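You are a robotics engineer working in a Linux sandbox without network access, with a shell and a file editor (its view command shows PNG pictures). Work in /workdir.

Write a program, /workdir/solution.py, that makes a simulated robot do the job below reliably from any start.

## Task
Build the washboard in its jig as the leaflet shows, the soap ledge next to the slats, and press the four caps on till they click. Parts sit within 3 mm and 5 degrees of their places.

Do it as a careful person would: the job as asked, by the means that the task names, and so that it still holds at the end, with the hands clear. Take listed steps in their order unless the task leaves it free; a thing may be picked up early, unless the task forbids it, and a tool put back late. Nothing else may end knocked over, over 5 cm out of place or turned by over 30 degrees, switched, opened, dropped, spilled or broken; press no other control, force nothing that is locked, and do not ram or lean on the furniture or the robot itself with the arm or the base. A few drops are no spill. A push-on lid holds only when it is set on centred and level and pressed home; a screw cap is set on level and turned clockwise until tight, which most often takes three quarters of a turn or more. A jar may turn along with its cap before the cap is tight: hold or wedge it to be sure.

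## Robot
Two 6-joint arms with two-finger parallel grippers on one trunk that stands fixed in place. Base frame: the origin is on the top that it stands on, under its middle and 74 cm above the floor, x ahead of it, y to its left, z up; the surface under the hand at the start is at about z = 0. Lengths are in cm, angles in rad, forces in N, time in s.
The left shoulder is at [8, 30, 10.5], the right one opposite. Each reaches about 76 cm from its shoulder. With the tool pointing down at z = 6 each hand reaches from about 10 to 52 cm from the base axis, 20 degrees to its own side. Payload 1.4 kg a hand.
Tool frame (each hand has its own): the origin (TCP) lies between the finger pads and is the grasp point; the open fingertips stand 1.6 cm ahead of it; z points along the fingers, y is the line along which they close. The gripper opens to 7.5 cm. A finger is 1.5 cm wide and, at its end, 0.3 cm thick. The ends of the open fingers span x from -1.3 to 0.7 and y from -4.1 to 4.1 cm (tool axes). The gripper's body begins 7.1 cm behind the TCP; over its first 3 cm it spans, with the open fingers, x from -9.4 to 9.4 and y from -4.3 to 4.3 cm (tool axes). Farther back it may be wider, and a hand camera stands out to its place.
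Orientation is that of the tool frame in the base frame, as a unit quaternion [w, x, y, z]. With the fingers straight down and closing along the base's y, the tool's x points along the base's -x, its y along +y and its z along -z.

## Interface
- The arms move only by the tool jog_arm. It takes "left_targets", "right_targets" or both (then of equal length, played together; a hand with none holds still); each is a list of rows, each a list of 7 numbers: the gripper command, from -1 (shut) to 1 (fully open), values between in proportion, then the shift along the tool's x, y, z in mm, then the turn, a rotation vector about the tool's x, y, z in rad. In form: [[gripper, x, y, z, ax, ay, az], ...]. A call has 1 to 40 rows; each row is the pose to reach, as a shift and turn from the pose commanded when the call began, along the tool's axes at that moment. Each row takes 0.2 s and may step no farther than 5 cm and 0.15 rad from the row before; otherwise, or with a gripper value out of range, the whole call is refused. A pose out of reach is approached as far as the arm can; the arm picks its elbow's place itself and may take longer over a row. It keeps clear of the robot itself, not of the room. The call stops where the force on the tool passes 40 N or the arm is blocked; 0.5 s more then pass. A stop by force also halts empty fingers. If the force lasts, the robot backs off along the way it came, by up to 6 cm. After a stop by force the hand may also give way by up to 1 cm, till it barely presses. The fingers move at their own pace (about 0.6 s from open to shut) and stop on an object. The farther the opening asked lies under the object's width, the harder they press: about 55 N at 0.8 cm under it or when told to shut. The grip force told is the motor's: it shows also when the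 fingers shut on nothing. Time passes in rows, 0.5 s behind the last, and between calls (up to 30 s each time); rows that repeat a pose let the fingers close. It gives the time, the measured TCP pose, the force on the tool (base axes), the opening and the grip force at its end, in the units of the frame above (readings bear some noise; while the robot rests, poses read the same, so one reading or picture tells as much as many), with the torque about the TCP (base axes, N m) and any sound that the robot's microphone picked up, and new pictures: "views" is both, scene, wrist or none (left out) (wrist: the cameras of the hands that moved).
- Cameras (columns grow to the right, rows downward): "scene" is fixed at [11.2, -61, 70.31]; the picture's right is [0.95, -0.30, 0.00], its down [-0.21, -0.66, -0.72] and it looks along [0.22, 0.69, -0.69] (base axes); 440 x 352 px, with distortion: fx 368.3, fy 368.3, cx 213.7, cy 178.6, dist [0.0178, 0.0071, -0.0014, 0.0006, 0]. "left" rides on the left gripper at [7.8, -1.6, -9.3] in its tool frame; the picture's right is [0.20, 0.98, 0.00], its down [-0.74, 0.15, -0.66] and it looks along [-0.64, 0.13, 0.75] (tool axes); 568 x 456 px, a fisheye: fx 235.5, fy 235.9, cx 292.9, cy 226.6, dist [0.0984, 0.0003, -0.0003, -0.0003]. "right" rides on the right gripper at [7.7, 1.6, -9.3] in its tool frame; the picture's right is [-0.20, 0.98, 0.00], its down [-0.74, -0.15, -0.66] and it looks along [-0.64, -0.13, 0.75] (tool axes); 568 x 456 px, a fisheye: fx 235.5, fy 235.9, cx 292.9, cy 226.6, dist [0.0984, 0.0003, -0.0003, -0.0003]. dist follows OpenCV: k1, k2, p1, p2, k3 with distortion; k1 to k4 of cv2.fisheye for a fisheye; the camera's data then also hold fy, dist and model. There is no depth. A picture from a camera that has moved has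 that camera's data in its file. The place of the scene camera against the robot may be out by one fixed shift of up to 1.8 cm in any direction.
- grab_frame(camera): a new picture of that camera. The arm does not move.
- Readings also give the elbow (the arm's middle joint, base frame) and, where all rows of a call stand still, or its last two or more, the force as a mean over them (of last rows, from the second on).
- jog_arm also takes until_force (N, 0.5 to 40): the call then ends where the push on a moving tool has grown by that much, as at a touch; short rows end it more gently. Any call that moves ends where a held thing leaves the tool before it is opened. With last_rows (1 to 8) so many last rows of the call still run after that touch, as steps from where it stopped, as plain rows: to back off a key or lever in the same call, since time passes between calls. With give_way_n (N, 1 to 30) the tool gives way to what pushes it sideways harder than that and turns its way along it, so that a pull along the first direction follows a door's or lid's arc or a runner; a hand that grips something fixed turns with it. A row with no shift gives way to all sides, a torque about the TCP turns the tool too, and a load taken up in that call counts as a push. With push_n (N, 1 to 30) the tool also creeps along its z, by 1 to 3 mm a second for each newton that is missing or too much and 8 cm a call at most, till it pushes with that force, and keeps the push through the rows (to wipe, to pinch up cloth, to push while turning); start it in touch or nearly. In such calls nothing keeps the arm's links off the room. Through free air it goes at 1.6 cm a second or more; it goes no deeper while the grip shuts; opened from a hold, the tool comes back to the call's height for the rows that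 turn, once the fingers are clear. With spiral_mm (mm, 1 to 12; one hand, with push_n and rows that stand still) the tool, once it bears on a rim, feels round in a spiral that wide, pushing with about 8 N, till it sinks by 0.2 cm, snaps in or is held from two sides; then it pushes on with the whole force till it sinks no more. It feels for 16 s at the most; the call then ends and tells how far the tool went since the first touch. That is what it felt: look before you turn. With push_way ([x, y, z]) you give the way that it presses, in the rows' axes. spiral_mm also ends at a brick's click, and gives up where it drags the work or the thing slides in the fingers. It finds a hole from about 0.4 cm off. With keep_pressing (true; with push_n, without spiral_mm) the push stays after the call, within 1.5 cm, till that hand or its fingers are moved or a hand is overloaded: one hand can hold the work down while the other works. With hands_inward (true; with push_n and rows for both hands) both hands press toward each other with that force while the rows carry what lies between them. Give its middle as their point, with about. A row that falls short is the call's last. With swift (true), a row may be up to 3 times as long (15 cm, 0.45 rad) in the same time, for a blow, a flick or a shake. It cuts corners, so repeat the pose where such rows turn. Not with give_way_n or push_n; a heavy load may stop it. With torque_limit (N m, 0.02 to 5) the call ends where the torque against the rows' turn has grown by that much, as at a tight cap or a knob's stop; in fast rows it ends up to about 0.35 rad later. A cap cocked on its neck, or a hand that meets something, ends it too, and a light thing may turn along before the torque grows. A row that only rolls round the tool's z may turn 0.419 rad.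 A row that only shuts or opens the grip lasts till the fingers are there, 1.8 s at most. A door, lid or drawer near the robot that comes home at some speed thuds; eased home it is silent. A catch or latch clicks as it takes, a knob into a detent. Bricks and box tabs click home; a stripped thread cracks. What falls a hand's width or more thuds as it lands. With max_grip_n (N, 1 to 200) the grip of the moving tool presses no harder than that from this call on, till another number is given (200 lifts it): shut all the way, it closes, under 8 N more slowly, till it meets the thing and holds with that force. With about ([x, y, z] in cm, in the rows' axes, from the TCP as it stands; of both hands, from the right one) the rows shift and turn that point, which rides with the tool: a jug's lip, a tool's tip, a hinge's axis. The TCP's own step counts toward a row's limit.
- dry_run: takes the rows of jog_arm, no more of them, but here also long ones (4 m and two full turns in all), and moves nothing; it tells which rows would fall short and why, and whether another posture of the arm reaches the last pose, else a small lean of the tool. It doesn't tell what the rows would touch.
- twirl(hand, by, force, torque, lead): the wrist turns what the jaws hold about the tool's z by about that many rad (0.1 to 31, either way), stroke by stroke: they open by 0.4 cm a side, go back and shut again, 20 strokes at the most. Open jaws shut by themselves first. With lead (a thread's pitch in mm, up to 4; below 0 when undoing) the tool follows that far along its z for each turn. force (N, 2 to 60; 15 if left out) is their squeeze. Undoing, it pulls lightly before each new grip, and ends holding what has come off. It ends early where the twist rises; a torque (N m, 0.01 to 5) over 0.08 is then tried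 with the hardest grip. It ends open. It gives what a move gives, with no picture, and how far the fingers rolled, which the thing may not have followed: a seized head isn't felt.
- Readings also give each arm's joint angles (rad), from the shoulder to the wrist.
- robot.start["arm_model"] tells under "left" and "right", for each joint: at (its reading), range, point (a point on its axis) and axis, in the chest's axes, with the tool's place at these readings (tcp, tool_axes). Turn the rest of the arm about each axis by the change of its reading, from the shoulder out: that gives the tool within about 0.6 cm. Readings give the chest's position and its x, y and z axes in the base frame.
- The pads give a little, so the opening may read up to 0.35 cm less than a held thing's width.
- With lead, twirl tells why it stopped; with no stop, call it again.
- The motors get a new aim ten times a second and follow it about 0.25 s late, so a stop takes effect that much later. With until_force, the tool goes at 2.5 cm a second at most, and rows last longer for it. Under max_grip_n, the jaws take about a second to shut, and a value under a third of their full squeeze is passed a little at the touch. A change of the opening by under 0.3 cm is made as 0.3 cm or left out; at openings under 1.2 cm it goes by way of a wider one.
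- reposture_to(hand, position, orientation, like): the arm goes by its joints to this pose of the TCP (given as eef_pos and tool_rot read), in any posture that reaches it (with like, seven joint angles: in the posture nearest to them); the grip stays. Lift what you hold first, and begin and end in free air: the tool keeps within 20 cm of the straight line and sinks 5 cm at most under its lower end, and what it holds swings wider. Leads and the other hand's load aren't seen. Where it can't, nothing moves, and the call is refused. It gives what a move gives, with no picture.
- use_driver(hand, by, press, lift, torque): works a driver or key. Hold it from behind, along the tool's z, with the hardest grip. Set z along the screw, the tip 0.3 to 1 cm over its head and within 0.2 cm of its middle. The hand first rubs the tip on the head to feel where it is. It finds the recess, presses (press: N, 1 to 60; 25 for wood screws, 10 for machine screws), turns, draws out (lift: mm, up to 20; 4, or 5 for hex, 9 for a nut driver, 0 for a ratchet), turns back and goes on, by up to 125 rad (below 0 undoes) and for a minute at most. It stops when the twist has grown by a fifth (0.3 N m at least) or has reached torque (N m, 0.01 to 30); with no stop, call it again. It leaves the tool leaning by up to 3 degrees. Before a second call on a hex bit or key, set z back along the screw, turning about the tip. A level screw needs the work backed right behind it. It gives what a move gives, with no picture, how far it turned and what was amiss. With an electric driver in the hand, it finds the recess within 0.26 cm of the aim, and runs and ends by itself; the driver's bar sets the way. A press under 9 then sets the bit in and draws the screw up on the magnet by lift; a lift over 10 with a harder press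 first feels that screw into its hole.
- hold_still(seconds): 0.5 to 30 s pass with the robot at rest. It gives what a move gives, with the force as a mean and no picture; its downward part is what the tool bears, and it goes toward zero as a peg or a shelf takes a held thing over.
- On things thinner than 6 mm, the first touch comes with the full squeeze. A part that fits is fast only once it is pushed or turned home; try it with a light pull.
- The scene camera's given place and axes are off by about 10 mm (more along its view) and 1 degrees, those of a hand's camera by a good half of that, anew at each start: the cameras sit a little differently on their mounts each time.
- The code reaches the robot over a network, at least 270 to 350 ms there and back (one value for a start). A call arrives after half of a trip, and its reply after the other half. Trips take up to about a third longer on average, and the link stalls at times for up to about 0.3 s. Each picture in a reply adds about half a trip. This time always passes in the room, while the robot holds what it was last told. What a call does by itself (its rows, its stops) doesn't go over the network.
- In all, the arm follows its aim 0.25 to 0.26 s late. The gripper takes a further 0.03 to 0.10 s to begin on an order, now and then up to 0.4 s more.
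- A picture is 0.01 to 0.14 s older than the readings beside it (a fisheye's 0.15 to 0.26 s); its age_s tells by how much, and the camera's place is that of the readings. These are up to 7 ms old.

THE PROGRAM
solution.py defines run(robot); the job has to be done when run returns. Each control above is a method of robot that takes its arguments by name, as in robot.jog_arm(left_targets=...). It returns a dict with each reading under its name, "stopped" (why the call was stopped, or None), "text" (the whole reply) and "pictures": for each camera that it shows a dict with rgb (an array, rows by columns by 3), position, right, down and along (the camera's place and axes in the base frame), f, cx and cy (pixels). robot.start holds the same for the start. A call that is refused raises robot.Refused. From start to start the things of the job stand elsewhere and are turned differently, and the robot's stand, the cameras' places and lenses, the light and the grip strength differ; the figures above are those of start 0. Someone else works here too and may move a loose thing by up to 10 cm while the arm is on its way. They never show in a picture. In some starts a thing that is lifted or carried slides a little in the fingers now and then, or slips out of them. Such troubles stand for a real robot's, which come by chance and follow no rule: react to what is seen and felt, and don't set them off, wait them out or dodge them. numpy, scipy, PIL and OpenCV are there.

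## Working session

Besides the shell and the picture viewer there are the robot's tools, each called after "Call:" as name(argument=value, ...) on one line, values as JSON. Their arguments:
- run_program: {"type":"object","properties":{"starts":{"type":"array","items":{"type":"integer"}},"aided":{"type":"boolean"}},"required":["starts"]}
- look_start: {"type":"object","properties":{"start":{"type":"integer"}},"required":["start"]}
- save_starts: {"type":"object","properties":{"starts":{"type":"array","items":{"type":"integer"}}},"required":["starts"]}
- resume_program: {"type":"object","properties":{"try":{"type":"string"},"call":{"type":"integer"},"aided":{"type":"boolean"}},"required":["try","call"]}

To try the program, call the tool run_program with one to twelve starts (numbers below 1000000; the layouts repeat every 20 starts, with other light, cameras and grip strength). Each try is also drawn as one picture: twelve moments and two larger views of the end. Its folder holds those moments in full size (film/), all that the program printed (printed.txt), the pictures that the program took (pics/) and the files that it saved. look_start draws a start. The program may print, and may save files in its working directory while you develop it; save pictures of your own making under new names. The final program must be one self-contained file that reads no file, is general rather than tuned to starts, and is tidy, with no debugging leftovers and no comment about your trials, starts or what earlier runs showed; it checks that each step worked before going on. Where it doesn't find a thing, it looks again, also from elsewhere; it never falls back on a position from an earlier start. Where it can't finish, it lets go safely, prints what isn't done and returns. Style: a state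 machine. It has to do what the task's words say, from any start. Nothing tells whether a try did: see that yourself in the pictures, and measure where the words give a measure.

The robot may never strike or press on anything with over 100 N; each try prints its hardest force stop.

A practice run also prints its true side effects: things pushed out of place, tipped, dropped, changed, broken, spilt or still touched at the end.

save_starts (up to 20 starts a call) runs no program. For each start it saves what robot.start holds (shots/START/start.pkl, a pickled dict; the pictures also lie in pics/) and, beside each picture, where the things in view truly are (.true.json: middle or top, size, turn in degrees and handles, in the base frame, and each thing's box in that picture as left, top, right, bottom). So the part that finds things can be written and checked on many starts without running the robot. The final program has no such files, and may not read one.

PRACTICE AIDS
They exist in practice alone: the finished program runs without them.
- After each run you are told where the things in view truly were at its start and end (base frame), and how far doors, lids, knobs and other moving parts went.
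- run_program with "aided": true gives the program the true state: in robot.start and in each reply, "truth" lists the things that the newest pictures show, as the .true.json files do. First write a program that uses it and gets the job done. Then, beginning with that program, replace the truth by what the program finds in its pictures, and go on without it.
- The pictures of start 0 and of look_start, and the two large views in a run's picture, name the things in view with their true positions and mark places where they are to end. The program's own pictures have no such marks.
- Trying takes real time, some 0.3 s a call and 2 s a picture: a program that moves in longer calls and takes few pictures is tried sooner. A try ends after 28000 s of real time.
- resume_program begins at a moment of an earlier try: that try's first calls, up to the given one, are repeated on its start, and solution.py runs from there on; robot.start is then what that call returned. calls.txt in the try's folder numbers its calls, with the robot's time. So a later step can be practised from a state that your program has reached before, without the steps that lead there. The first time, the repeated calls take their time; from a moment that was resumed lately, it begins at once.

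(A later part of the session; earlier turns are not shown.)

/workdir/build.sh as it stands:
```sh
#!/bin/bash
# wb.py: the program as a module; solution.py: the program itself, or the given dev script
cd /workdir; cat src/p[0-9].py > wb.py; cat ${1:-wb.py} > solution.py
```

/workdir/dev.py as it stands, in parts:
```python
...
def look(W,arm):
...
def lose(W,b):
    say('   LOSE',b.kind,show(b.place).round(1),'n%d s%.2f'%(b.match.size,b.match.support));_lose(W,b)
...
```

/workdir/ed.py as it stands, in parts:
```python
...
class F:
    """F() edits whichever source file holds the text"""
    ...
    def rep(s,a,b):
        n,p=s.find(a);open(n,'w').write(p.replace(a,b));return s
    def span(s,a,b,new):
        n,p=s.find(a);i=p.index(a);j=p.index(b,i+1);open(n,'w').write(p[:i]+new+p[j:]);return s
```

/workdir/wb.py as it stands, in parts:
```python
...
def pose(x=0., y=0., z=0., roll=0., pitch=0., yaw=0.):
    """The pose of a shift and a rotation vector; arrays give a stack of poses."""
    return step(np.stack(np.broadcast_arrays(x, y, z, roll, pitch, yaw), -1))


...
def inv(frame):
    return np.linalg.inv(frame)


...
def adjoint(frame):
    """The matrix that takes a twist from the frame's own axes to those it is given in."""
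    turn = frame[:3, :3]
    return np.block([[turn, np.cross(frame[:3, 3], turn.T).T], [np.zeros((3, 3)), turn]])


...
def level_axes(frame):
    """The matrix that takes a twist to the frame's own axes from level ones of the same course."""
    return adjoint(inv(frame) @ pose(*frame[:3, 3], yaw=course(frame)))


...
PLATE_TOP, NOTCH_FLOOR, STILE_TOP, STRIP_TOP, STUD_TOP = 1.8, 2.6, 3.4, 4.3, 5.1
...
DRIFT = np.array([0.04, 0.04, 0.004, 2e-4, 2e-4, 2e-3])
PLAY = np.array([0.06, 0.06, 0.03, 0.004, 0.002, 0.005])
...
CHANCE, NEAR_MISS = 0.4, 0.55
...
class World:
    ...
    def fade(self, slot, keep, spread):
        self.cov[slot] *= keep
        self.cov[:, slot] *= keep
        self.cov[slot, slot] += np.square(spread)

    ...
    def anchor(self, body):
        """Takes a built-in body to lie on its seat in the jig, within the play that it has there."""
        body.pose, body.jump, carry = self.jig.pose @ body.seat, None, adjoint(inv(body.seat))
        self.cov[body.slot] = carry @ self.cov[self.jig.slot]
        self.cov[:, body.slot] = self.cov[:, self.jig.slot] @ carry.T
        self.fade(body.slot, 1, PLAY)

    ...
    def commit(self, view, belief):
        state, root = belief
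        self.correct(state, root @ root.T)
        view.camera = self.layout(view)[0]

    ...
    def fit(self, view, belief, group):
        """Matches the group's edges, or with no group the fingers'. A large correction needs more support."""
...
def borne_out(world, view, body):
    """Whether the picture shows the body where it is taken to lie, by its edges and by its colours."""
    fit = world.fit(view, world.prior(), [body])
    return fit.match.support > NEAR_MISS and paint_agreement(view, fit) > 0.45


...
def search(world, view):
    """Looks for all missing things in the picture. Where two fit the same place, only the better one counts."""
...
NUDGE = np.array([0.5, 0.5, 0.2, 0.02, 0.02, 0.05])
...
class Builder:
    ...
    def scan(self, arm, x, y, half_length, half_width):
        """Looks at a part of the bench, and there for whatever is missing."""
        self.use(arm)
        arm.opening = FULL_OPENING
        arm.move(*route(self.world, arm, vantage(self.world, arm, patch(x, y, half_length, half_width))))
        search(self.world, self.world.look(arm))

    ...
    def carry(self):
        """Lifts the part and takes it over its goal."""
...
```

```bash
cd /workdir && cat src/p6.py; cat src/p4.py
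```

```text
# ---------------------------------------------------------------- planning

def handling(width, gap, y, tips, spots, best, turns, entry, drop, thickness, tabs):
    """How a kind of part is handled.

    The fingers span the width and come down about y with the gap to spare. Their tips end at one of the heights,
    preferably the first, and at one of the spots along the part, preferably near best. The part fits its seat in
    so many turns, first meets it from the height entry, and is let go from the height drop. If it has tumbled, it
    is taken by its thickness, at one of the tabs along it.
    """
    return SimpleNamespace(**locals())


HANDLING = {
    'stile': handling(2.4, 1.4, 0, (0.25, 0.9), (-13, -10.6, -6.2, -3.2, -0.2, 2.8, 5.8, 12.8), -5, 1, 0.8, 0,
                      0.65, (8, 9.5)),
    'name board': handling(1.1, 1, -2, (1,), np.arange(-4.5, 4.6, 1.5), -1.5, 1, 0.8, 0, 0.7, (-7.7, 7.7)),
    'slat': handling(1.2, 0.9, 0, (1,), np.arange(-4.5, 4.6, 1.5), -1.5, 2, 0.8, 0, 0.7, (-7.7, 7.7)),
    'strip': handling(2.4, 1.4, 0, (0.25,), np.arange(-10, 12, 3), -4, 2, 1.7, 0.6, 0.85, (-8, -4, 0, 4, 8)),
    'cap': handling(1.8, 1.4, 0, (-0.4,), (0,), 0, 24, 0.8, 0, 1.8, (0,)),
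}
PITCHES = np.array([-20, -10, 0, 8, 16, 24, 30]) * DEG
RELEASE_GAP, TIGHT_GAP = 0.7, 0.4
EASY_COST = 2.2
TRAVEL_HEIGHT, WARY_HEIGHT = 5.4, 8.5
HANDOVER = (27, 0)


def vantage(world, arm, points):
    """The reachable pose of the tool that shows the points best."""
    middle = points.mean(0)
    inward = (arm.chain.points[0] - middle) * (1, 1, 0)
    inward /= np.linalg.norm(inward)
    yaw, pitch, lean, back, height = grid(np.arange(-180, 180, 22.5) * DEG, np.array([-25, -10, 5]) * DEG,
                                          np.array([0, 12, 24]) * DEG, np.arange(-4, 25, 4), np.arange(12, 33, 4))
    leaning = step(lean[:, None] * np.r_[0, 0, 0, np.cross(inward, (0, 0, 1))])
    tools = leaning @ pose(yaw=yaw) @ pose(pitch=-pitch) @ DOWN
    cameras = middle + back[:, None] * inward + height[:, None] * (0, 0, 1)
    tools[:, :3, 3] = cameras - tools[:, :3, :3] @ arm.eye[:3, 3]
    hand = apply(tools, hand_points(FULL_OPENING)[::6])
    fit = (hand[..., 2].min(1) > WARY_HEIGHT + 0.5) & (hand[..., 0].max(1) < 48) & (hand[..., 0].min(1) > 12)
    tools, cameras = tools[fit], cameras[fit]
    sight = cameras[:, None] - points
    distance = np.linalg.norm(sight, axis=2)
    worth = arm.sees(tools, points).mean(1) ** 4 * (sight[..., 2] / distance ** 1.5).mean(1)
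    angles, slack = arm.chain.solve(tools)
    worth *= (slack > 0.12) / (1 + 0.05 * np.abs(angles - arm.chain.solve(arm.read)[0]).sum(1))
    for best in np.argsort(-worth)[:np.count_nonzero(worth)]:
        if clearance(world.lying(), tools[best], hand_points(FULL_OPENING), 2.1) > 2:
            return tools[best]
    raise Trouble('no view of the place')


def patch(x, y, half_length, half_width):
    """Points spread over a rectangle on the table."""
    return np.c_[tuple(grid(x + half_length * np.linspace(-1, 1, 7), y + half_width * np.linspace(-1, 1, 7), [1.]))]


def route(world, arm, target):
    """Stops that take the tool to the target over all that is in the way: as low as will do, or as high as can be."""
    start, points, margin, ways = arm.tool, hand_points(arm.opening), 1.5, []
    if arm.load:
        points, margin = np.vstack([points, apply(arm.load.pose, arm.load.shape.outline)]), 0.8
    far = np.abs(apply(start, points) - apply(target, points))[:, :2].max() > 3
    lowest = 0 if not far else WARY_HEIGHT if world.missing() and not arm.load else TRAVEL_HEIGHT
    for level in np.arange(min(start[2, 3], target[2, 3]), 24, 0.5):
        stops = [raised(end, max(0, level - end[2, 3])) for end in (start, target)]
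        if ways and arm.shortfall(stops) > 3:
            break
        rows = arm.line(*stops, pace=0.5)
        room = clearance(world.lying(), rows, points, 2).min()
        stops = [stop for stop, end in zip(stops, (start, target)) if stop[2, 3] > end[2, 3] + 0.05] + [target]
        if room > margin and apply(rows, points)[..., 2].min() > lowest:
            return stops
        ways.append((room, level, stops))
    room, _, stops = max(ways)
    if room < 0.4:
        raise Trouble('there is no free way')
    return stops


def symmetries(kind):
    turns = HANDLING[kind].turns
    return pose(yaw=np.arange(turns) * 2 * np.pi / turns)


@functools.cache
def grips(kind):
    """The poses that the tool may take on a part, in the part's axes, and what each costs."""
    how = HANDLING[kind]
    spot, tip, flip, pitch = grid(how.spots, how.tips, (0, np.pi)[:2 if how.turns == 1 else 1], PITCHES)
    tips = pose(spot, how.y, tip + 0.6 * np.abs(np.sin(pitch)), yaw=flip)
    cost = 0.12 * np.abs(spot * np.cos(flip) - how.best) + (np.abs(pitch - 4 * DEG) / (25 * DEG)) ** 2
    cost += (tip - how.tips[0]) * np.where(np.abs(spot) > 9, 2, 10)
    return tips @ pose(pitch=-pitch) @ DOWN @ pose(x=-0.1, z=-FINGER_TIP), cost


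def room_for(world, tools, body, gap):
    """How far the hand stays from other things at each pose, with the fingers open by the gap about the body."""
    return clearance(world.lying(body), tools, hand_points(body.width + gap), 0.5)


def roomiest_opening(world, tool, body):
    """The opening that leaves the fingers most room between the body and its neighbours."""
    gaps = np.linspace(HANDLING[body.kind].gap, TIGHT_GAP, 6)
    room = [min(gap / 2, 0.3, room_for(world, raised(tool, 0.1), body, gap)) + 0.1 * gap for gap in gaps]
    return body.width + gaps[np.argmax(room)]


def stance_cost(world, arm, tools, body, gap):
    """What it costs to have the tool at each pose, about the body; infinite if out of reach or in collision.

    Poses in which the arm has had trouble cost more.
    """
    shape, tools = tools.shape[:-2], tools.reshape(-1, 4, 4)
    slack = np.minimum(arm.slack(tools), arm.slack(raised(tools, 2.5)) + 0.04)
    cost, fit = np.full(len(tools), np.inf), np.flatnonzero(slack > 0.1)
    tight, wide = (room_for(world, tools[fit], body, size) for size in (TIGHT_GAP, gap))
    crowding = 10 * np.maximum(0.3 - tight, 0) + 3 * np.maximum(np.minimum(tight, 0.3) - wide, 0)
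    cost[fit] = np.where(tight > 0, 0.12 / (slack[fit] - 0.05) + crowding, np.inf)
    for mishap in arm.mishaps:
        cost += np.exp(-np.square(diff(mishap, tools) * np.repeat([0.3, 5], 3)).sum(1))
    return cost.reshape(shape)


def cheapest(world, body, starts, goals, options, costs, purpose):
    """The cheapest plan for one hand to grip at one of the starts and let go at one of the goals, or None.

    The plan holds the grip in the body's axes, and the poses in which the body is taken and let go.
    """
    if not len(goals):
        return None
    picks, places, plans = starts[:, None] @ options, goals[:, None] @ options, []
    for arm in [body.holder] if body.holder else world.arms:
        picking = 0 * costs[None] if body.holder else stance_cost(world, arm, picks, body, HANDLING[body.kind].gap)
        placing = stance_cost(world, arm, places, body, RELEASE_GAP)
        total = costs + picking[:, None] + placing + 0.3 * np.abs(wrap(heading(picks)[:, None] - heading(places)))
        total += 0.01 * np.linalg.norm((goals - body.place)[:, None, :2, 3], axis=2) * (purpose != 'seat')
        start, goal, option = np.unravel_index(total.argmin(), total.shape)
        shift = places[goal, option] @ inv(picks[start, option])
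        plans.append(SimpleNamespace(arm=arm, body=body, purpose=purpose, cost=total.min(), origin=body.place,
                                     end=shift @ body.place, grip=inv(body.place) @ picks[start, option]))
    best = min(plans, key=lambda plan: plan.cost)
    return best if np.isfinite(best.cost) else None


def plan_transfer(world, body, start, goal, purpose):
    turns = symmetries(body.kind)
    return cheapest(world, body, start @ turns, goal @ turns, *grips(body.kind), purpose)


def free_spots(world, body, near, yaw, count):
    """Poses in which the body would lie level and free on a fixture or the table, nearest to the place first."""
    (length, width, _), turns = body.shape.high, [0] if body.kind == 'cap' else np.arange(-90, 90, 15) * DEG
    x, y, turn = grid(np.arange(16., 47), np.arange(-42., 43), turns)
    order = np.argsort(np.hypot(x - near[0], y - near[1]) + 20 * np.abs(turn))
    spots = pose(x, y, yaw=yaw + turn)[order]
    along = np.linspace(-length - 1.2, length + 1.2, int(2 * length / 0.6) + 5)
    across = np.linspace(-width - 1.2, width + 1.2, 7)
    underside = np.where(np.abs(along) < KEEL + 0.5, body.shape.low[2], 0)[:, None]
    relief = from_above(np.dstack(np.mgrid[-4:68:CELL, -60:60:CELL]), world.lying(body))[0]
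    cells = (apply(spots, np.c_[tuple(grid(along, across, [0]))])[..., :2] - (-4, -60)) / CELL
    cells = tuple(cells.round().astype(int).reshape(len(spots), len(along), len(across), 2).transpose(3, 0, 1, 2))
    level = (cv2.dilate(relief, np.ones((3, 3)))[cells] - underside).max((1, 2))
    borne = (relief[cells] - underside > level[:, None, None] - 0.05)[..., np.abs(across) < width + 0.3].all(2)
    ends = [borne[:, (side * along > 0.3 * length) & (side * along < length - 0.2)].any(1) for side in (-1, 1)]
    spots[:, 2, 3] = level + SKIN * (level + body.shape.low[2] > 0.3)
    free = np.flatnonzero(ends[0] & ends[1] & (level + body.shape.low[2] < PLATE_TOP))
    first = np.unique(np.c_[x // 3, y // 3, turn][order][free], axis=0, return_index=True)[1]
    return spots[free[np.sort(first)[:count]]]


def plan_relay(world, body, goal, dearest):
    """A plan to set the body down where it can be gripped afresh and taken to the goal for less than dearest."""
    halfway = heading(body.pose) + wrap(heading(goal) - heading(body.pose)) / 2
    best, least = None, np.inf
    for spot in free_spots(world, body, HANDOVER, halfway, 10):
        for way_round in [spot, spot @ HALF_TURN][:2 if HANDLING[body.kind].turns == 1 else 1]:
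            onward = plan_transfer(world, body, way_round, goal, 'seat')
            plan = onward and onward.cost < dearest and plan_transfer(world, body, body.pose, way_round, 'relay')
            if plan and plan.cost + onward.cost < least:
                best, least = plan, plan.cost + onward.cost
    return best


def plan_tipping(world, cap):
    """A plan to turn a tumbled cap so far towards upright that it falls on by itself when let go."""
    axis, yaws = cap.pose[:3, 2], np.arange(24) * 15 * DEG
    ways, turn = (yaws, 88 * DEG) if axis[2] < -0.7 else (np.arctan2(axis[1:2], axis[:1]), 60 * DEG)
    spots = free_spots(world, cap, cap.pose[:2, 3], 0, 6)
    goals = raised(spots[:, None] @ pose(yaw=yaws[::2]) @ pose(pitch=-turn), 0.55).reshape(-1, 4, 4)
    flip, lean = grid((0, np.pi), np.arange(5, 61, 5) * DEG)
    options = pose(pitch=lean) @ pose(yaw=flip) @ DOWN @ pose(x=-0.1, z=0.3 - FINGER_TIP)
    return cheapest(world, cap, pose(*cap.pose[:3, 3], yaw=ways), goals, options, 3 * (lean - turn / 2) ** 2, 'tip')


def plan_rolling(world, body):
    """A plan to take a tumbled long part by its upper edge, and roll it till it falls towards upright."""
    how, shape, side = HANDLING[body.kind], body.shape, np.sign(body.pose[2, 1])
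    turn = pose(roll=side * 46 * DEG)
    lift = shape.low[2] - apply(turn, shape.points)[:, 2].min() + 0.2
    goals = raised(free_spots(world, body, body.pose[:2, 3], course(body.pose), 40) @ turn, lift)
    tab, flip, pitch = grid(how.tabs, (0, np.pi), PITCHES)
    tips = pose(tab, side * (shape.high[1] - 1.1), how.thickness / 2, roll=-side * np.pi / 2) @ pose(yaw=flip)
    options = tips @ pose(pitch=-pitch) @ DOWN @ pose(x=0.2, z=-FINGER_TIP)
    return cheapest(world, body, body.pose[None], goals, options, (pitch / (25 * DEG)) ** 2, 'tip')


def place_to_set_down(world, body, origin):
    """A free place for the held body nearby, or else the one from which it was taken."""
    spots = free_spots(world, body, body.place[:2, 3], course(body.place), 40 * (world.jig.pose is not None))
    goals = (spots[:, None] @ pose(yaw=np.arange(24 if body.kind == 'cap' else 1) * 15 * DEG)).reshape(-1, 4, 4)
    plan = cheapest(world, body, body.place[None], goals, inv(body.pose)[None], np.zeros(1), 'relay')
    return plan.end if plan else origin


def plan_step(world, bodies, goal):
    """The next move towards having one of the bodies at the goal, or None.

    A stile that has to be turned round goes first, while the jig is still free to lay it down on.
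    """
    upright = [body for body in bodies if not body.tumbled]
    direct = [plan_transfer(world, body, body.pose, goal, 'seat') for body in upright]
    best = min(filter(None, direct), key=lambda plan: plan.cost, default=None)
    cost = best.cost if best else np.inf
    detours = [(body, np.inf) for body, plan in zip(upright, direct) if not plan and body.kind == 'stile']
    if cost > EASY_COST:
        detours += [(body, cost - 0.7) for body in sorted(upright, key=lambda body: body.pose[0, 3])[:2]]
    plans = (plan_relay(world, body, goal, dearest) for body, dearest in detours)
    tips = ((plan_tipping if body.kind == 'cap' else plan_rolling)(world, body) for body in bodies if body.tumbled)
    return next(filter(None, itertools.chain(plans, [best], tips)), None)


# ---------------------------------------------------------------- moving an arm

ROW_SHIFT, ROW_TURN = 3.0, 0.11
DITHER = np.array([6, 13, 13, 11, 10, 12]) * 1e-3
STIFFNESS = np.array([80, 80, 80, 10, 10, 10]) * 100.
MOST_LAG = np.repeat([0.5, 0.015], 3)
SNAP = 'snap'


class Trouble(Exception):
    """A step did not go as planned."""


def camera_pose(picture):
    return framed(picture['position'], Rotation.from_matrix(np.c_[picture['right'], picture['down'], picture['along']]))


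def between(start, end, shares, turn=None):
    """Poses on the straight way between two poses, turning about the vertical by the given angle."""
    turn = wrap(heading(end) - heading(start)) if turn is None else turn
    first, last = np.eye(4), np.eye(4)
    first[:3, :3], last[:3, :3] = start[:3, :3], end[:3, :3]
    rest = diff(first, pose(yaw=-turn) @ last)
    poses = pose(yaw=shares * turn) @ first @ step(shares[:, None] * rest)
    poses[:, :3, 3] = start[:3, 3] + shares[:, None] * (end - start)[:3, 3]
    return poses


class Arm:
    """One arm: its readings, the pose last commanded, and the estimate of where its hand truly is."""

    def __init__(self, robot, name, first_slot):
        self.robot, self.name, self.heard, self.load, self.mishaps = robot, name, '', None, []
        self.chain = Chain(robot.start['arm_model'][name], np.array(robot.start['chest position']))
        self.take(robot.start)
        self.lens = Lens(robot.start['pictures'][name])
        self.eye = self.stated_eye = inv(self.read) @ camera_pose(robot.start['pictures'][name])
        self.command = self.last_look = self.read
        self.lag, self.opening, self.errors = np.eye(4), FULL_OPENING, np.zeros(len(ARM_ERRORS))
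        self.error_slot = first_slot + np.arange(len(ARM_ERRORS))
        self.eye_slot = first_slot + len(ARM_ERRORS) + np.arange(6)

    def take(self, reply):
        w, x, y, z = reply[self.name + '_tool_rot']
        self.read = framed(reply[self.name + '_eef_pos'], Rotation.from_quat([x, y, z, w]))
        self.width = reply[self.name + '_width']
        self.heard += reply.get('heard') or ''

    def memory(self, read):
        """How much of the wobble seen in the last picture still holds at this reading."""
        moved = np.linalg.norm(diff(self.last_look, read) * (1, 1, 1, 20, 20, 20))
        return 1.0 if moved < 0.02 else 0.96 * np.exp(-moved / 30)

    def error(self, read):
        basis = self.chain.error_basis(read)
        basis[:, -6:] *= self.memory(read)
        return step(basis @ self.errors)

    @property
    def tool(self):
        return self.read @ self.error(self.read)

    @property
    def give(self):
        """The twist by which the command must lead the soft arm for each N with which it presses straight down."""
        jacobian = self.chain.forward(self.chain.solve(self.read)[0])[1][0]
        return jacobian / STIFFNESS @ jacobian[:3].T @ -self.read[2, :3]

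    def aim(self, tool):
        """The command that brings the tool to the true pose."""
        return tool @ inv(self.error(tool @ inv(self.error(tool)))) @ inv(self.lag)

    def holds(self, body):
        return -0.4 < self.width - body.width < 0.25

    def play(self, poses):
        """Commands the poses, one to a row."""
        while len(poses):
            twists = diff(self.command, poses[:40])
            count = max(1, int(np.cumprod(np.linalg.norm(twists[:, 3:], axis=1) < 1.6).sum()))
            grip = 2 * self.opening / FULL_OPENING - 1
            rows = [[float(grip), *(twist * (10, 10, 10, 1, 1, 1)).tolist()] for twist in twists[:count]]
            reply = self.robot.jog_arm(**{self.name + '_targets': rows})
            self.take(reply)
            if reply['stopped']:
                self.command = self.read @ inv(self.lag)
                raise Trouble(reply['stopped'])
            self.command, poses = poses[count - 1], poses[count:]
            if self.load and not self.holds(self.load):
                raise Trouble('the part has left the fingers')

    def line(self, start, end, pace=1.0):
        """Rows from one pose to another that start and end gently: straight if the arm can, else by its joints."""
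        chain, samples = self.chain, np.linspace(0, 1, 21)
        first, last = chain.nearest(np.array([start, end]))
        swing = (last - first)[0] * chain.axes[0, 2] - (last - first)[5] * chain.roll_sense
        turn = swing + wrap(heading(end) - heading(start) - swing)
        straight = chain.solve(between(start, end, samples, turn))[1].min() > JOINT_MARGIN

        def path(shares):
            if straight:
                return between(start, end, shares, turn)
            return chain.forward(first + shares[:, None] * (last - first))[0]

        poses = path(samples)
        strides = np.linalg.norm(diff(poses[:-1], poses[1:]).reshape(-1, 2, 3), axis=2) / (ROW_SHIFT, ROW_TURN)
        speed = np.convolve(np.ones(int(len(strides) * strides.max() / pace) + 2), np.ones(3))[:-1]
        return path(np.cumsum(speed) / speed.sum())

    def shortfall(self, poses):
        """How far the arm would at worst stay from the poses."""
        poses = np.array(poses)
        misses = diff(self.chain.forward(self.chain.nearest(poses))[0], poses)
        return np.linalg.norm(misses * np.repeat([1, 10], 3), axis=1).max()

    def slack(self, tools):
        """How far the joints stay from their limits with the tool at each of the true poses."""
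        return self.chain.solve(tools @ inv(self.lag @ self.error(self.read)))[1]

    def way(self, stops, pace=1.0):
        """Rows that take the tool through the true poses."""
        aims = [self.command] + [self.aim(stop) for stop in stops]
        if self.shortfall(aims[1:]) > 7:
            raise Trouble('the place is out of reach')
        return np.concatenate([self.line(start, end, pace) for start, end in zip(aims, aims[1:])])

    def shaken(self, poses, strength):
        """The poses with the joints rocked to and fro, which frees them of their friction."""
        rock = (strength * (-1.) ** np.arange(len(poses)))[:, None] * DITHER
        return poses @ step(rock @ self.chain.forward(self.chain.solve(poses[-1])[0])[1][0].T)

    def move(self, *stops, pace=1.0, settle=False):
        """Moves through free air. With settle, the arm is shaken to rest on the last pose."""
        rows = self.way(stops, pace)
        strength = np.r_[np.linspace(1.1, 0.35, 10 if settle else 0), 0, 0]
        self.play(np.r_[rows, self.shaken(np.tile(rows[-1], (len(strength), 1, 1)), strength)])
        if settle:
            rest = diff(self.command @ self.lag, self.read)
            if np.linalg.norm(rest[:3]) > 1.2:
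                raise Trouble('something is in the way')
            self.lag = step(np.clip(diff(np.eye(4), self.lag) + rest / 2, -MOST_LAG, MOST_LAG))

    def grip(self, opening):
        self.opening = opening
        self.play(np.tile(self.command, (3, 1, 1)))

    def picture(self):
        reply = self.robot.grab_frame(camera=self.name)
        picture = reply['pictures'][self.name]
        self.heard += reply.get('heard') or ''
        self.read = camera_pose(picture) @ inv(self.stated_eye)
        return SimpleNamespace(arm=self, image=balanced(picture['rgb']), read=self.read, width=self.width,
                               basis=self.chain.error_basis(self.read))

    def sees(self, tools, points):
        """Which of the points the camera shows past the open fingers, for each pose of the tool."""
        local = apply(inv(tools @ self.eye), points)
        pixels = self.lens.project(local)
        columns, rows = (np.clip(pixels[..., i] / 4, 0, self.lens.size[i] // 4 - 1).astype(int) for i in (0, 1))
        return self.lens.shows(pixels, 12) & self.free_view[rows, columns]

    def free_view(self):
        rows, columns = np.indices(self.lens.size[::-1] // 4)
        rays = self.lens.rays(4. * np.c_[columns.ravel(), rows.ravel()])
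        hand = [(shape, inv(self.eye) @ frame) for shape, frame in hand_items(FULL_OPENING)]
        return (cast(rays, hand, pose(z=-1e3))[1] < 0).reshape(rows.shape)


def hand_items(width):
    return [(FINGERS[side], pose(y=side * width / 2)) for side in (-1, 1)] + [(PALM, np.eye(4))]
```

```bash
cd /workdir && cp -r src src_v4 && cat ed.py x0.py dev.py rs.sh | head -150
```

```text
import glob
class F:
    """F() edits whichever source file holds the text"""
    def __init__(s,n=None): s.names=[n if '.' in n else f'src/{n}.py'] if n and not n.startswith('p') else sorted(glob.glob('src/p[0-9].py'))
    def find(s,a):
        hits=[(n,open(n).read()) for n in s.names];hits=[(n,p) for n,p in hits if a in p]
        assert sum(p.count(a) for n,p in hits)==1,([p.count(a) for n,p in hits],a)
        return hits[0]
    def rep(s,a,b):
        n,p=s.find(a);open(n,'w').write(p.replace(a,b));return s
    def span(s,a,b,new):
        n,p=s.find(a);i=p.index(a);j=p.index(b,i+1);open(n,'w').write(p[:i]+new+p[j:]);return s
import sys;sys.path.insert(0,'/workdir')
from dev import *
def run(robot): drive(robot,Builder)
"""dev harness: recorder, checkpoints, truth-init, overlays"""
import sys,os,pickle,time,json,traceback
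sys.path.insert(0,'/workdir')
import wb
from wb import *
from dv import true_pose,KIND,overlay,show,init_truth
from PIL import Image
class Rec:
    def __init__(s,robot,n=0): s._r=robot;s.start=robot.start;s.Refused=robot.Refused;s.n=n;s.log=[('start',{},robot.start)];s.truth=robot.start.get('truth',[]);s.t=0
    def __getattr__(s,name):
        if name.startswith('_'): raise AttributeError(name)
        def call(**kw):
            r=getattr(s._r,name)(**kw);s.n+=1;s.log.append((name,kw,r));s.t=r.get('t',s.t)
            if r.get('truth'): s.truth=r['truth']
            if name!='grab_frame' and (r.get('stopped') or r.get('heard')): say('   !!',s.n,r.get('stopped'),r.get('heard'))
            return r
        return call
    def __reduce__(s): return (int,())
LOG=open('dev.txt','a') if os.path.basename(os.getcwd())!='workdir' else sys.stdout
def say(*a): print(*a,file=LOG,flush=True)
CUR=SimpleNamespace(B=None,R=None,state='')
_look=World.look
def look(W,arm):
    t=time.time();v=_look(W,arm);B=CUR.B;s=''
    if B and B.plan and B.plan.body.pose is not None:
        b=B.plan.body;m=b.match
        s='%s n%d s%.2f'%(b.kind,m.size,m.support) if m else ''
        if CUR.state in('reach','examine'): s+=' off '+str((diff(arm.tool,b.pose@B.plan.grip)*[1,1,1,57,57,57]).round(2))
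        else:
            try: g=facing(b.kind,B.goal(),b.place);s+=' off '+str((diff(g,b.place)*[1,1,1,57,57,57]).round(2))
            except Exception as e: s+=' ?'
            if b.holder: s+=' G '+str((diff(inv(B.plan.grip),b.pose)*[1,1,1,57,57,57]).round(2))
        j=W.jig.match;s+=' jig n%d s%.2f'%(j.size,j.support) if j else ''
    say('   look',CUR.R.n,arm.name[0],s)
    for o in W.known():
        if (o.seat is not None or o is W.jig) and o.match is not None and o.match.support<(.5 if o is W.jig else .3) and o.match.size>max(12,.5*full_size(v,o)): say('   WEAK',o.kind,'n%d s%.2f'%(o.match.size,o.match.support))
    os.makedirs('ov',exist_ok=True)
    Image.fromarray(overlay(W,v,1.5)).save('ov/%03d.jpg'%CUR.R.n,quality=90)
    return v
World.look=look
def layout_truth(start):
    import t7
    return t7.layout(start%20)
_adopt=wb.adopt
def adopt(W,view,b,fit):
    was=b.pose is not None;_adopt(W,view,b,fit)
    say('   %s'%('RECONSIDER' if was else 'found'),b.kind,show(b.pose).round(1),'n%d s%.2f'%(fit.news.size,fit.news.support))
    Image.fromarray(overlay(W,view,1.5)).save('ov/%03d.jpg'%CUR.R.n,quality=90)
wb.adopt=adopt
_lose=World.lose
def lose(W,b):
    say('   LOSE',b.kind,show(b.place).round(1),'n%d s%.2f'%(b.match.size,b.match.support));_lose(W,b)
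World.lose=lose
def _print(*a):
    say('   TROUBLE',*a)
    if sys.exc_info()[0] and issubclass(sys.exc_info()[0],ValueError): say(traceback.format_exc())
wb.print=_print
def drive(robot,cls,resume=None,first='survey',stop=None,truth=False):
    if resume:
        run,n=resume;name,d=pickle.load(open(f'/workdir/runs/{run}/ck/{n}.pkl','rb'))
        R=Rec(robot,n);B=cls.__new__(cls);B.__dict__.update(d)
        for a in B.world.arms: a.robot=R;a.__dict__.setdefault('mishaps',[]);a.chain.limits[2]=ELBOW_BEND
        if B.plan and B.plan.body.pose is not None: B.plan.__dict__.setdefault('origin',B.plan.body.place)
        for old,new in zip(B.steps,leaflet_steps()): old.local,old.contacts=new.local,new.contacts
        if 'robot' in d: B.robot=R
        B.__dict__.setdefault('tour',[])
        for st in B.steps: st.__dict__.setdefault('misses',0)
        for b in B.world.bodies:
            b.shape=SHAPES[b.kind];b.__dict__.setdefault('handled',bool(b.holder))
            if not hasattr(b,'seat'):
                st=[s for s in B.steps if s.body is b];b.checked=False
                b.seat=facing(b.kind,st[0].local,inv(B.world.jig.pose)@b.pose) if st else None
                b.jump=None if b.jump is None else np.diag(b.jump)
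        state=getattr(B,first if first!='survey' else name)
    else:
        R=Rec(robot);B=cls(R);state=getattr(B,first)
        if truth:
            here=os.getcwd();st=int(here.split('start')[-1].split('_')[0]);os.chdir('/workdir');TR=layout_truth(st);os.chdir(here)
            init_truth(B.world,TR,(.1,.1,.03,.002,.002,.01))
    CUR.B,CUR.R=B,R;os.makedirs('ck',exist_ok=True)
    try:
        while state:
            CUR.state=state.__name__
            pickle.dump((CUR.state,B.__dict__),open('ck/%d.pkl'%R.n,'wb'))
            if CUR.state=='examine':
                p=B.plan;say('==',B.step.name,p.arm.name,p.purpose,'at',show(p.body.pose).round(1),'cost %.1f'%p.cost,'grip',show(p.grip@inv(DOWN)).round(1),'t',R.t)
            say(CUR.state,R.n,'cpu %.0f'%time.process_time() if CUR.state in('reach','finish','choose') else '')
            if stop and stop(B,CUR.state): break
            state=B.advance(state) if hasattr(B,'advance') else state()
    except Exception: say(traceback.format_exc());print(traceback.format_exc()[-600:])
    finally: pickle.dump(R.log,open('log.pkl','wb'))
    return B
#!/bin/bash
# rs.sh RUN CALL [stop expression in B, st]
cd /workdir; cat > x2.py <<EOF
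import sys;sys.path.insert(0,'/workdir')
from dev import *
def run(robot): drive(robot,Builder,resume=('$1',$2),stop=lambda B,st:${3:-False})
EOF
./build.sh x2.py; ls runs/$1/ck/$2.pkl
```

```bash
cd /workdir && cat > e1.py <<'EOF'
from ed import F
f=F()
f.rep('''        self.step, self.plan, self.arm = self.steps[0], None, self.world.arms[0]
''','''        self.step, self.plan, self.arm, self.level = self.steps[0], None, self.world.arms[0], PLATE_TOP
''')
f.rep('''        return [step for step in self.steps if not step.body or step.body.seat is None]''','''        return [step for step in self.steps if not step.body]''')
f.rep('''        search(self.world, self.world.look(arm))

    def seat(self):''','''        view = self.world.look(arm)
        search(self.world, view)
        return view

    def seat(self):''')
f.rep('''            return self.give_up
        if any(body.searches''','''            return self.give_up
        if step.local[2, 3] > self.level:
            return self.inspect
        if any(body.searches''')
f.rep('''    def lies_as_planned(self, view):''','''    def inspect(self):
        """Looks over a finished layer before the next one covers it. Each of its parts has to be ticked off anew."""
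        world, layer = self.world, [step for step in self.steps if step.local[2, 3] == self.level]
        bodies = [step.body for step in layer]
        for step, body in zip(layer, bodies):
            step.body, body.seat, body.jump = None, None, level_axes(body.pose) * NUDGE
        self.confirm(self.scan(self.arm, *world.jig.pose[:2, 3], 17, 12), bodies)
        self.level = self.step.local[2, 3]
        return self.survey

    def confirm(self, view, bodies):
        """Gives up as lost those of the bodies that the picture doesn't show where they are taken to lie."""
        for body in bodies:
            if body.pose is not None and not borne_out(self.world, view, body):
                self.world.lose(body)

    def lies_as_planned(self, view):''')
f.rep('''        search(world, world.look(self.arm))
        if self.plan.purpose != 'seat':
            self.step.tries += 1
            return self.survey
        if body.pose is not None and body.match.support < CHANCE:
            world.lose(body)
''','''        view = world.look(self.arm)
        search(world, view)
        if self.plan.purpose != 'seat':
            self.step.tries += 1
            return self.survey
        self.confirm(view, [body])
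''')
f.span('''    def anchor(self, body):''','''    def lose(self, body):''','''    def anchor(self):
        """Takes the built-in bodies to lie on their seats in the jig, within the play that they have there."""
        for body in self.bodies:
            if body.seat is not None and self.jig.pose is not None:
                body.pose, body.jump, carry = self.jig.pose @ body.seat, None, adjoint(inv(body.seat))
                self.cov[body.slot] = carry @ self.cov[self.jig.slot]
                self.cov[:, body.slot] = self.cov[:, self.jig.slot] @ carry.T
                self.fade(body.slot, 1, PLAY)

''')
f.rep('''        for body in self.bodies:
            if body.seat is not None and self.jig.pose is not None:
                self.anchor(body)
            elif not body.holder:
                self.fade(body.slot, 1, DRIFT)
''','''        for body in self.bodies:
            self.fade(body.slot, 1, DRIFT * (not body.holder))
        self.anchor()
''')
f.rep('''    world.commit(view, fit.belief)


def convincing''','''    world.commit(view, fit.belief)
    if body is world.jig:
        world.anchor()


def convincing''')
EOF
python e1.py && sed -i "s/        B.__dict__.setdefault('tour',\[\])/        B.__dict__.setdefault('tour',[]);B.__dict__.setdefault('level',B.step.local[2,3])/" dev.py && ./build.sh x0.py && python -c "import wb" && cat sm.sh lg.sh
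```

```text
#!/bin/bash
# short summary of runs: sm.sh 014 [pattern]
for d in /workdir/runs/$1*; do echo "#### $(basename $d) $(grep -c '^reach' $d/dev.txt) reaches, $(tail -3 $d/dev.txt | grep -o 'finish.*\|give_up.*' | head -1)"; grep -h "TROUBLE\|LOSE\|RECONS\|relay\| tip at\|Error\|File " $d/dev.txt | sed 's/; the commanded pose is now the measured one//' | cut -c1-${W:-140} | uniq -c | sed 's/^ *//; s/   */ /g' | head -${2:-14}; done
#!/bin/bash
# lg.sh RUN from to : the looks and events between two call numbers
awk -v a=$2 -v b=$3 '/^[a-z_]+ [0-9]+/{n=$2; st=$1; next} /^   look/{n=$2; $1=substr(st,1,5)} n>=a&&n<=b{print}' /workdir/runs/$1/dev.txt | sed 's/; the commanded pose is now the measured one//; s/  */ /g; s/\[ /[/g; s/ \]/]/g; s/\([^0-9]\)0\.\([0-9]\)/\1.\2/g; s/ jig n/ j/' | cut -c1-${W:-130}
```

Call:
run_program(starts=[7,8,9,13,14,18])

```text
start 7: the program ran to its end; ended at 1065 s after 367 calls; force stops 0; side effects: none; picture: runs/029_start7/film.png
truly, at the start (base frame, cm): notched stile middle [35.7, 21.7, 3.3], turned -91.0 degrees; cover strip middle [35.8, 26.9, 2.1], turned -91.0 degrees; notched stile middle [35.5, 11.3, 3.3], turned -91.0 degrees; cover strip middle [35.6, 16.5, 2.1], turned -91.0 degrees; ribbed slat middle [25.5, -30.8, 2.4], turned -87.0 degrees; ribbed slat middle [29.9, -30.6, 2.4], turned -87.0 degrees; ribbed slat middle [34.3, -30.4, 2.4], turned -87.0 degrees; ribbed slat middle [38.7, -30.2, 2.4], turned -87.0 degrees; ribbed slat middle [43.1, -30.0, 2.4], turned -87.0 degrees; name board middle [49.4, -29.7, 2.4], turned -87.0 degrees; stud cap middle [27.7, -43.5, 1.6], turned 93.0 degrees; stud cap middle [32.7, -43.3, 1.6], turned 93.0 degrees; stud cap middle [37.7, -43.1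, 1.6], turned 93.0 degrees; stud cap middle [42.5, -40.9, 1.6], turned -98.0 degrees; slat board middle [38.2, -33.2, 0.8], turned -87.0 degrees; stile board middle [35.7, 19.1, 0.8], turned -91.0 degrees
truly, at the end (base frame, cm): notched stile middle [38.5, 0.3, 3.5], turned -90.0 degrees; cover strip middle [39.8, 0.3, 3.9], turned -90.0 degrees; notched stile middle [38.5, -14.3, 3.5], turned -90.0 degrees; cover strip middle [39.7, -14.3, 3.9], turned -90.0 degrees; ribbed slat middle [30.8, -7.0, 3.4], turned -90.0 degrees; ribbed slat middle [36.8, -6.9, 3.4], turned -90.0 degrees; ribbed slat middle [42.8, -7.0, 3.4], turned -90.0 degrees; ribbed slat middle [39.9, -7.0, 3.4], turned -90.0 degrees; ribbed slat middle [33.9, -7.0, 3.4], turned -90.0 degrees; name board middle [47.3, -7.0, 3.4], turned -90.0 degrees; stud cap middle [28.1, -14.3, 5.1], turned 93.0 degrees; stud cap middle [28.1, 0.3, 5.1], turned 92.0 degrees; stud cap middle [51.3, -14.3, 5.1], turned 96.0 degrees; stud cap middle [51.3, 0.3, 5.1], turned -100.0 degrees; slat board middle [38.2, -33.2, 0.8], turned -87.0 degrees; stile board middle [35.7, 19.1, 0.8], turned -91.0 degrees

start 8: the program ran to its end; ended at 1401 s after 466 calls; force stops 0; side effects: none; picture: runs/029_start8/film.png
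truly, at the start (base frame, cm): notched stile middle [37.8, 26.9, 3.3], turned -86.0 degrees; cover strip middle [37.5, 32.1, 2.1], turned -86.0 degrees; notched stile middle [38.5, 16.5, 3.3], turned -86.0 degrees; cover strip middle [38.2, 21.7, 2.1], turned -86.0 degrees; ribbed slat middle [25.6, -25.7, 2.4], turned -90.0 degrees; ribbed slat middle [30.0, -25.7, 2.4], turned -90.0 degrees; ribbed slat middle [34.4, -25.6, 2.4], turned -90.0 degrees; ribbed slat middle [38.8, -25.6, 2.4], turned -90.0 degrees; ribbed slat middle [43.2, -25.6, 2.4], turned -90.0 degrees; name board middle [49.5, -25.6, 2.4], turned -90.0 degrees; stud cap middle [27.2, -38.5, 1.6], turned 90.0 degrees; stud cap middle [32.2, -38.4, 1.6], turned 90.0 degrees; stud cap middle [37.2, -38.4, 1.6], turned 90.0 degrees; stud cap middle [42.2, -38.4, 1.6], turned 90.0 degrees; slat board middle [38.2, -28.6, 0.8], turned -90.0 degrees; stile board middle [38.0, 24.3, 0.8], turned -86.0 degrees
truly, at the end (base frame, cm): notched stile middle [38.6, 5.3, 3.5], turned -90.0 degrees; cover strip middle [39.7, -9.4, 3.9], turned -90.0 degrees; notched stile middle [38.5, -9.3, 3.5], turned -90.0 degrees; cover strip middle [39.7, 5.3, 3.9], turned -90.0 degrees; ribbed slat middle [30.9, -2.0, 3.4], turned -90.0 degrees; ribbed slat middle [33.8, -2.0, 3.4], turned -90.0 degrees; ribbed slat middle [42.9, -2.0, 3.4], turned -90.0 degrees; ribbed slat middle [39.8, -2.0, 3.4], turned -90.0 degrees; ribbed slat middle [36.9, -2.0, 3.4], turned -90.0 degrees; name board middle [47.3, -2.0, 3.4], turned -90.0 degrees; stud cap middle [51.4, 5.3, 5.1], turned 87.0 degrees; stud cap middle [28.1, -9.3, 5.1], turned 83.0 degrees; stud cap middle [51.3, -9.3, 5.1], turned 90.0 degrees; stud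 cap middle [28.2, 5.3, 5.1], turned 89.0 degrees; slat board middle [38.2, -28.6, 0.8], turned -90.0 degrees; stile board middle [38.0, 24.3, 0.8], turned -86.0 degrees

start 9: the program ran to its end; ended at 1212 s after 413 calls; force stops 0; side effects: none; picture: runs/029_start9/film.png
truly, at the start (base frame, cm): notched stile middle [30.6, 29.9, 3.3], turned -88.0 degrees; cover strip middle [30.5, 35.1, 2.1], turned -88.0 degrees; notched stile middle [30.9, 19.5, 3.3], turned -88.0 degrees; cover strip middle [30.8, 24.7, 2.1], turned -88.0 degrees; ribbed slat middle [21.2, -20.0, 2.4], turned -90.0 degrees; ribbed slat middle [25.6, -20.0, 2.4], turned -90.0 degrees; ribbed slat middle [30.0, -20.0, 2.4], turned -90.0 degrees; ribbed slat middle [34.4, -20.0, 2.4], turned -90.0 degrees; ribbed slat middle [38.8, -20.0, 2.4], turned -90.0 degrees; name board middle [45.1, -20.0, 2.4], turned -90.0 degrees; stud cap middle [23.7, -31.6, 1.6], turned -14.0 degrees; stud cap middle [27.8, -32.8, 1.6], turned 90.0 degrees; stud cap middle [32.8, -32.8, 1.6], turned 90.0 degrees; stud cap middle [37.8, -34.8, 1.6], turned 147.0 degrees; stile board middle [30.7, 27.3, 0.8], turned -88.0 degrees; slat board middle [33.8, -23.0, 0.8], turned -90.0 degrees
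truly, at the end (base frame, cm): notched stile middle [33.5, 10.3, 3.5], turned -90.0 degrees; cover strip middle [34.7, -4.4, 3.9], turned -90.0 degrees; notched stile middle [33.5, -4.3, 3.5], turned -90.0 degrees; cover strip middle [34.7, 10.3, 3.9], turned -90.0 degrees; ribbed slat middle [25.8, 3.1, 3.4], turned -90.0 degrees; ribbed slat middle [28.8, 3.1, 3.4], turned -90.0 degrees; ribbed slat middle [31.8, 3.1, 3.4], turned -90.0 degrees; ribbed slat middle [37.8, 3.1, 3.4], turned -90.0 degrees; ribbed slat middle [34.8, 3.1, 3.4], turned -90.0 degrees; name board middle [42.3, 3.1, 3.4], turned -90.0 degrees; stud cap middle [46.3, 10.3, 5.1], turned -28.0 degrees; stud cap middle [46.3, -4.3, 5.1], turned 89.0 degrees; stud cap middle [23.1, 10.3, 5.1], turned 149.0 degrees; stile board middle [30.7, 27.3, 0.8], turned -88.0 degrees; slat board middle [33.8, -23.0, 0.8], turned -90.0 degrees; teal t-shirt middle [27.2, -59.9, 3.5], its own corners (two of the hem, then the upper outer ends) [[29.7, -65.9, 0.1], [24.9, -60.8, 0.1], [28.3, -49.3, 0.1], [31.1, -57.5, 0.1]], the middle of its top edge [29.3, -58.3, 7.7], 17% lying open

start 13: the program ran to its end; ended at 1030 s after 349 calls; force stops 0; side effects: none; picture: runs/029_start13/film.png
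truly, at the start (base frame, cm): notched stile middle [37.9, 27.7, 3.3], turned -95.0 degrees; cover strip middle [38.3, 32.9, 2.1], turned -95.0 degrees; notched stile middle [37.0, 17.3, 3.3], turned -95.0 degrees; cover strip middle [37.5, 22.5, 2.1], turned -95.0 degrees; ribbed slat middle [26.2, -25.0, 2.4], turned -90.0 degrees; ribbed slat middle [30.6, -25.0, 2.4], turned -90.0 degrees; ribbed slat middle [35.0, -25.0, 2.4], turned -90.0 degrees; ribbed slat middle [39.4, -25.0, 2.4], turned -90.0 degrees; ribbed slat middle [43.8, -25.0, 2.4], turned -90.0 degrees; name board middle [50.1, -25.0, 2.4], turned -90.0 degrees; stud cap middle [27.8, -37.8, 1.6], turned 90.0 degrees; stud cap middle [32.8, -37.8, 1.6], turned 90.0 degrees; stud cap middle [38.8, -36.5, 1.6], turned -22.0 degrees; stud cap middle [42.5, -35.8, 1.6], turned -173.0 degrees; slat board middle [38.8, -28.0, 0.8], turned -90.0 degrees; stile board middle [37.7, 25.1, 0.8], turned -95.0 degrees
truly, at the end (base frame, cm): notched stile middle [38.6, 5.3, 3.5], turned -90.0 degrees; cover strip middle [39.7, -9.3, 3.9], turned -90.0 degrees; notched stile middle [38.5, -9.3, 3.5], turned -90.0 degrees; cover strip middle [39.8, 5.4, 3.9], turned -90.0 degrees; ribbed slat middle [30.9, -1.9, 3.4], turned -90.0 degrees; ribbed slat middle [33.9, -1.9, 3.4], turned -90.0 degrees; ribbed slat middle [39.8, -1.9, 3.4], turned -90.0 degrees; ribbed slat middle [42.9, -1.9, 3.4], turned -90.0 degrees; ribbed slat middle [36.8, -1.9, 3.4], turned -90.0 degrees; name board middle [47.3, -1.9, 3.4], turned -90.0 degrees; stud cap middle [27.8, -37.8, 1.6], turned 90.0 degrees; stud cap middle [32.8, -37.8, 1.6], turned 90.0 degrees; stud cap middle [38.8, -36.5, 1.6], turned -22.0 degrees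; stud cap middle [34.2, 13.5, 0.8], turned -174.0 degrees; slat board middle [38.8, -28.0, 0.8], turned -90.0 degrees; stile board middle [37.7, 25.1, 0.8], turned -95.0 degrees

start 14: the program ran to its end; ended at 1133 s after 389 calls; force stops 0; side effects: none; picture: runs/029_start14/film.png
truly, at the start (base frame, cm): notched stile middle [37.7, 23.7, 3.3], turned -91.0 degrees; cover strip middle [37.9, 28.9, 2.1], turned -91.0 degrees; notched stile middle [37.4, 13.3, 3.3], turned -91.0 degrees; cover strip middle [37.6, 18.5, 2.1], turned -91.0 degrees; ribbed slat middle [26.2, -30.0, 2.4], turned -90.0 degrees; ribbed slat middle [30.6, -30.0, 2.4], turned -90.0 degrees; ribbed slat middle [35.0, -30.0, 2.4], turned -90.0 degrees; ribbed slat middle [39.4, -30.0, 2.4], turned -90.0 degrees; ribbed slat middle [43.8, -30.0, 2.4], turned -90.0 degrees; name board middle [50.1, -30.0, 2.4], turned -90.0 degrees; stud cap middle [26.8, -42.1, 1.6], turned -126.0 degrees; stud cap middle [32.8, -42.8, 1.6], turned 90.0 degrees; stud cap middle [37.8, -42.8, 1.6], turned 90.0 degrees; stud cap middle [47.3, -42.3, 1.6], turned 16.0 degrees; slat board middle [38.8, -33.0, 0.8], turned -90.0 degrees; stile board middle [37.7, 21.1, 0.8], turned -91.0 degrees
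truly, at the end (base frame, cm): notched stile middle [38.6, 0.3, 3.5], turned -90.0 degrees; cover strip middle [39.8, 0.3, 3.9], turned -90.0 degrees; notched stile middle [38.5, -14.3, 3.5], turned -90.0 degrees; cover strip middle [39.7, -14.3, 3.9], turned -90.0 degrees; ribbed slat middle [30.9, -6.9, 3.4], turned -90.0 degrees; ribbed slat middle [39.9, -6.9, 3.4], turned -90.0 degrees; ribbed slat middle [42.8, -6.9, 3.4], turned -90.0 degrees; ribbed slat middle [36.9, -6.9, 3.4], turned -90.0 degrees; ribbed slat middle [33.9, -6.9, 3.4], turned -90.0 degrees; name board middle [47.3, -6.9, 3.4], turned -90.0 degrees; stud cap middle [28.1, -14.3, 5.1], turned -125.0 degrees; stud cap middle [28.2, 0.3, 5.1], turned 94.0 degrees; stud cap middle [51.4, 0.4, 5.1], turned 18.0 degrees; slat board middle [38.8, -33.0, 0.8], turned -90.0 degrees; stile board middle [37.7, 21.1, 0.8], turned -91.0 degrees; washboard jig middle [38.5, -7.0, 1.3], turned -90.0 degrees

start 18: the program ran to its end; ended at 1600 s after 507 calls; force stops 0; side effects: none; picture: runs/029_start18/film.png
truly, at the start (base frame, cm): notched stile middle [27.3, 32.5, 3.3], turned -88.0 degrees; cover strip middle [27.1, 37.7, 2.1], turned -88.0 degrees; notched stile middle [27.6, 22.2, 3.3], turned -88.0 degrees; cover strip middle [27.4, 27.4, 2.1], turned -88.0 degrees; ribbed slat middle [16.2, -20.0, 2.4], turned -90.0 degrees; ribbed slat middle [20.6, -20.0, 2.4], turned -90.0 degrees; ribbed slat middle [25.0, -20.0, 2.4], turned -90.0 degrees; ribbed slat middle [29.4, -20.0, 2.4], turned -90.0 degrees; ribbed slat middle [33.8, -20.0, 2.4], turned -90.0 degrees; name board middle [40.1, -20.0, 2.4], turned -90.0 degrees; stud cap middle [17.8,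 -32.8, 1.6], turned 90.0 degrees; stud cap middle [22.8, -32.8, 1.6], turned 90.0 degrees; stud cap middle [27.8, -32.8, 1.6], turned 90.0 degrees; stud cap middle [31.9, -32.0, 1.6], turned -95.0 degrees; stile board middle [27.4, 29.9, 0.8], turned -88.0 degrees; slat board middle [28.8, -23.0, 0.8], turned -90.0 degrees
truly, at the end (base frame, cm): notched stile middle [28.5, 10.3, 3.5], turned -90.0 degrees; cover strip middle [29.7, -4.3, 3.9], turned -90.0 degrees; notched stile middle [28.5, -4.3, 3.5], turned -90.0 degrees; cover strip middle [29.6, 10.4, 3.9], turned 90.0 degrees; ribbed slat middle [20.8, 3.1, 3.4], turned -90.0 degrees; ribbed slat middle [23.8, 3.1, 3.4], turned -90.0 degrees; ribbed slat middle [26.8, 3.1, 3.4], turned -90.0 degrees; ribbed slat middle [29.8, 3.1, 3.4], turned -90.0 degrees; ribbed slat middle [32.7, 3.0, 3.4], turned -90.0 degrees; name board middle [37.2, 3.0, 3.4], turned -90.0 degrees; stud cap middle [41.3, -4.3, 5.1], turned 90.0 degrees; stud cap middle [18.1, 10.4, 5.1], turned 90.0 degrees; stud cap middle [41.3, 10.3, 5.1], turned -101.0 degrees; stile board middle [27.4, 29.9, 0.8], turned -88.0 degrees; slat board middle [29.2, -23.0, 0.8], turned -89.0 degrees; teal t-shirt middle [22.2, -59.9, 3.5], its own corners (two of the hem, then the upper outer ends) [[24.7, -65.9, 0.1], [19.9, -60.8, 0.1], [23.3, -49.3, 0.1], [26.1, -57.5, 0.1]], the middle of its top edge [24.3, -58.3, 7.7], 17% lying open
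```

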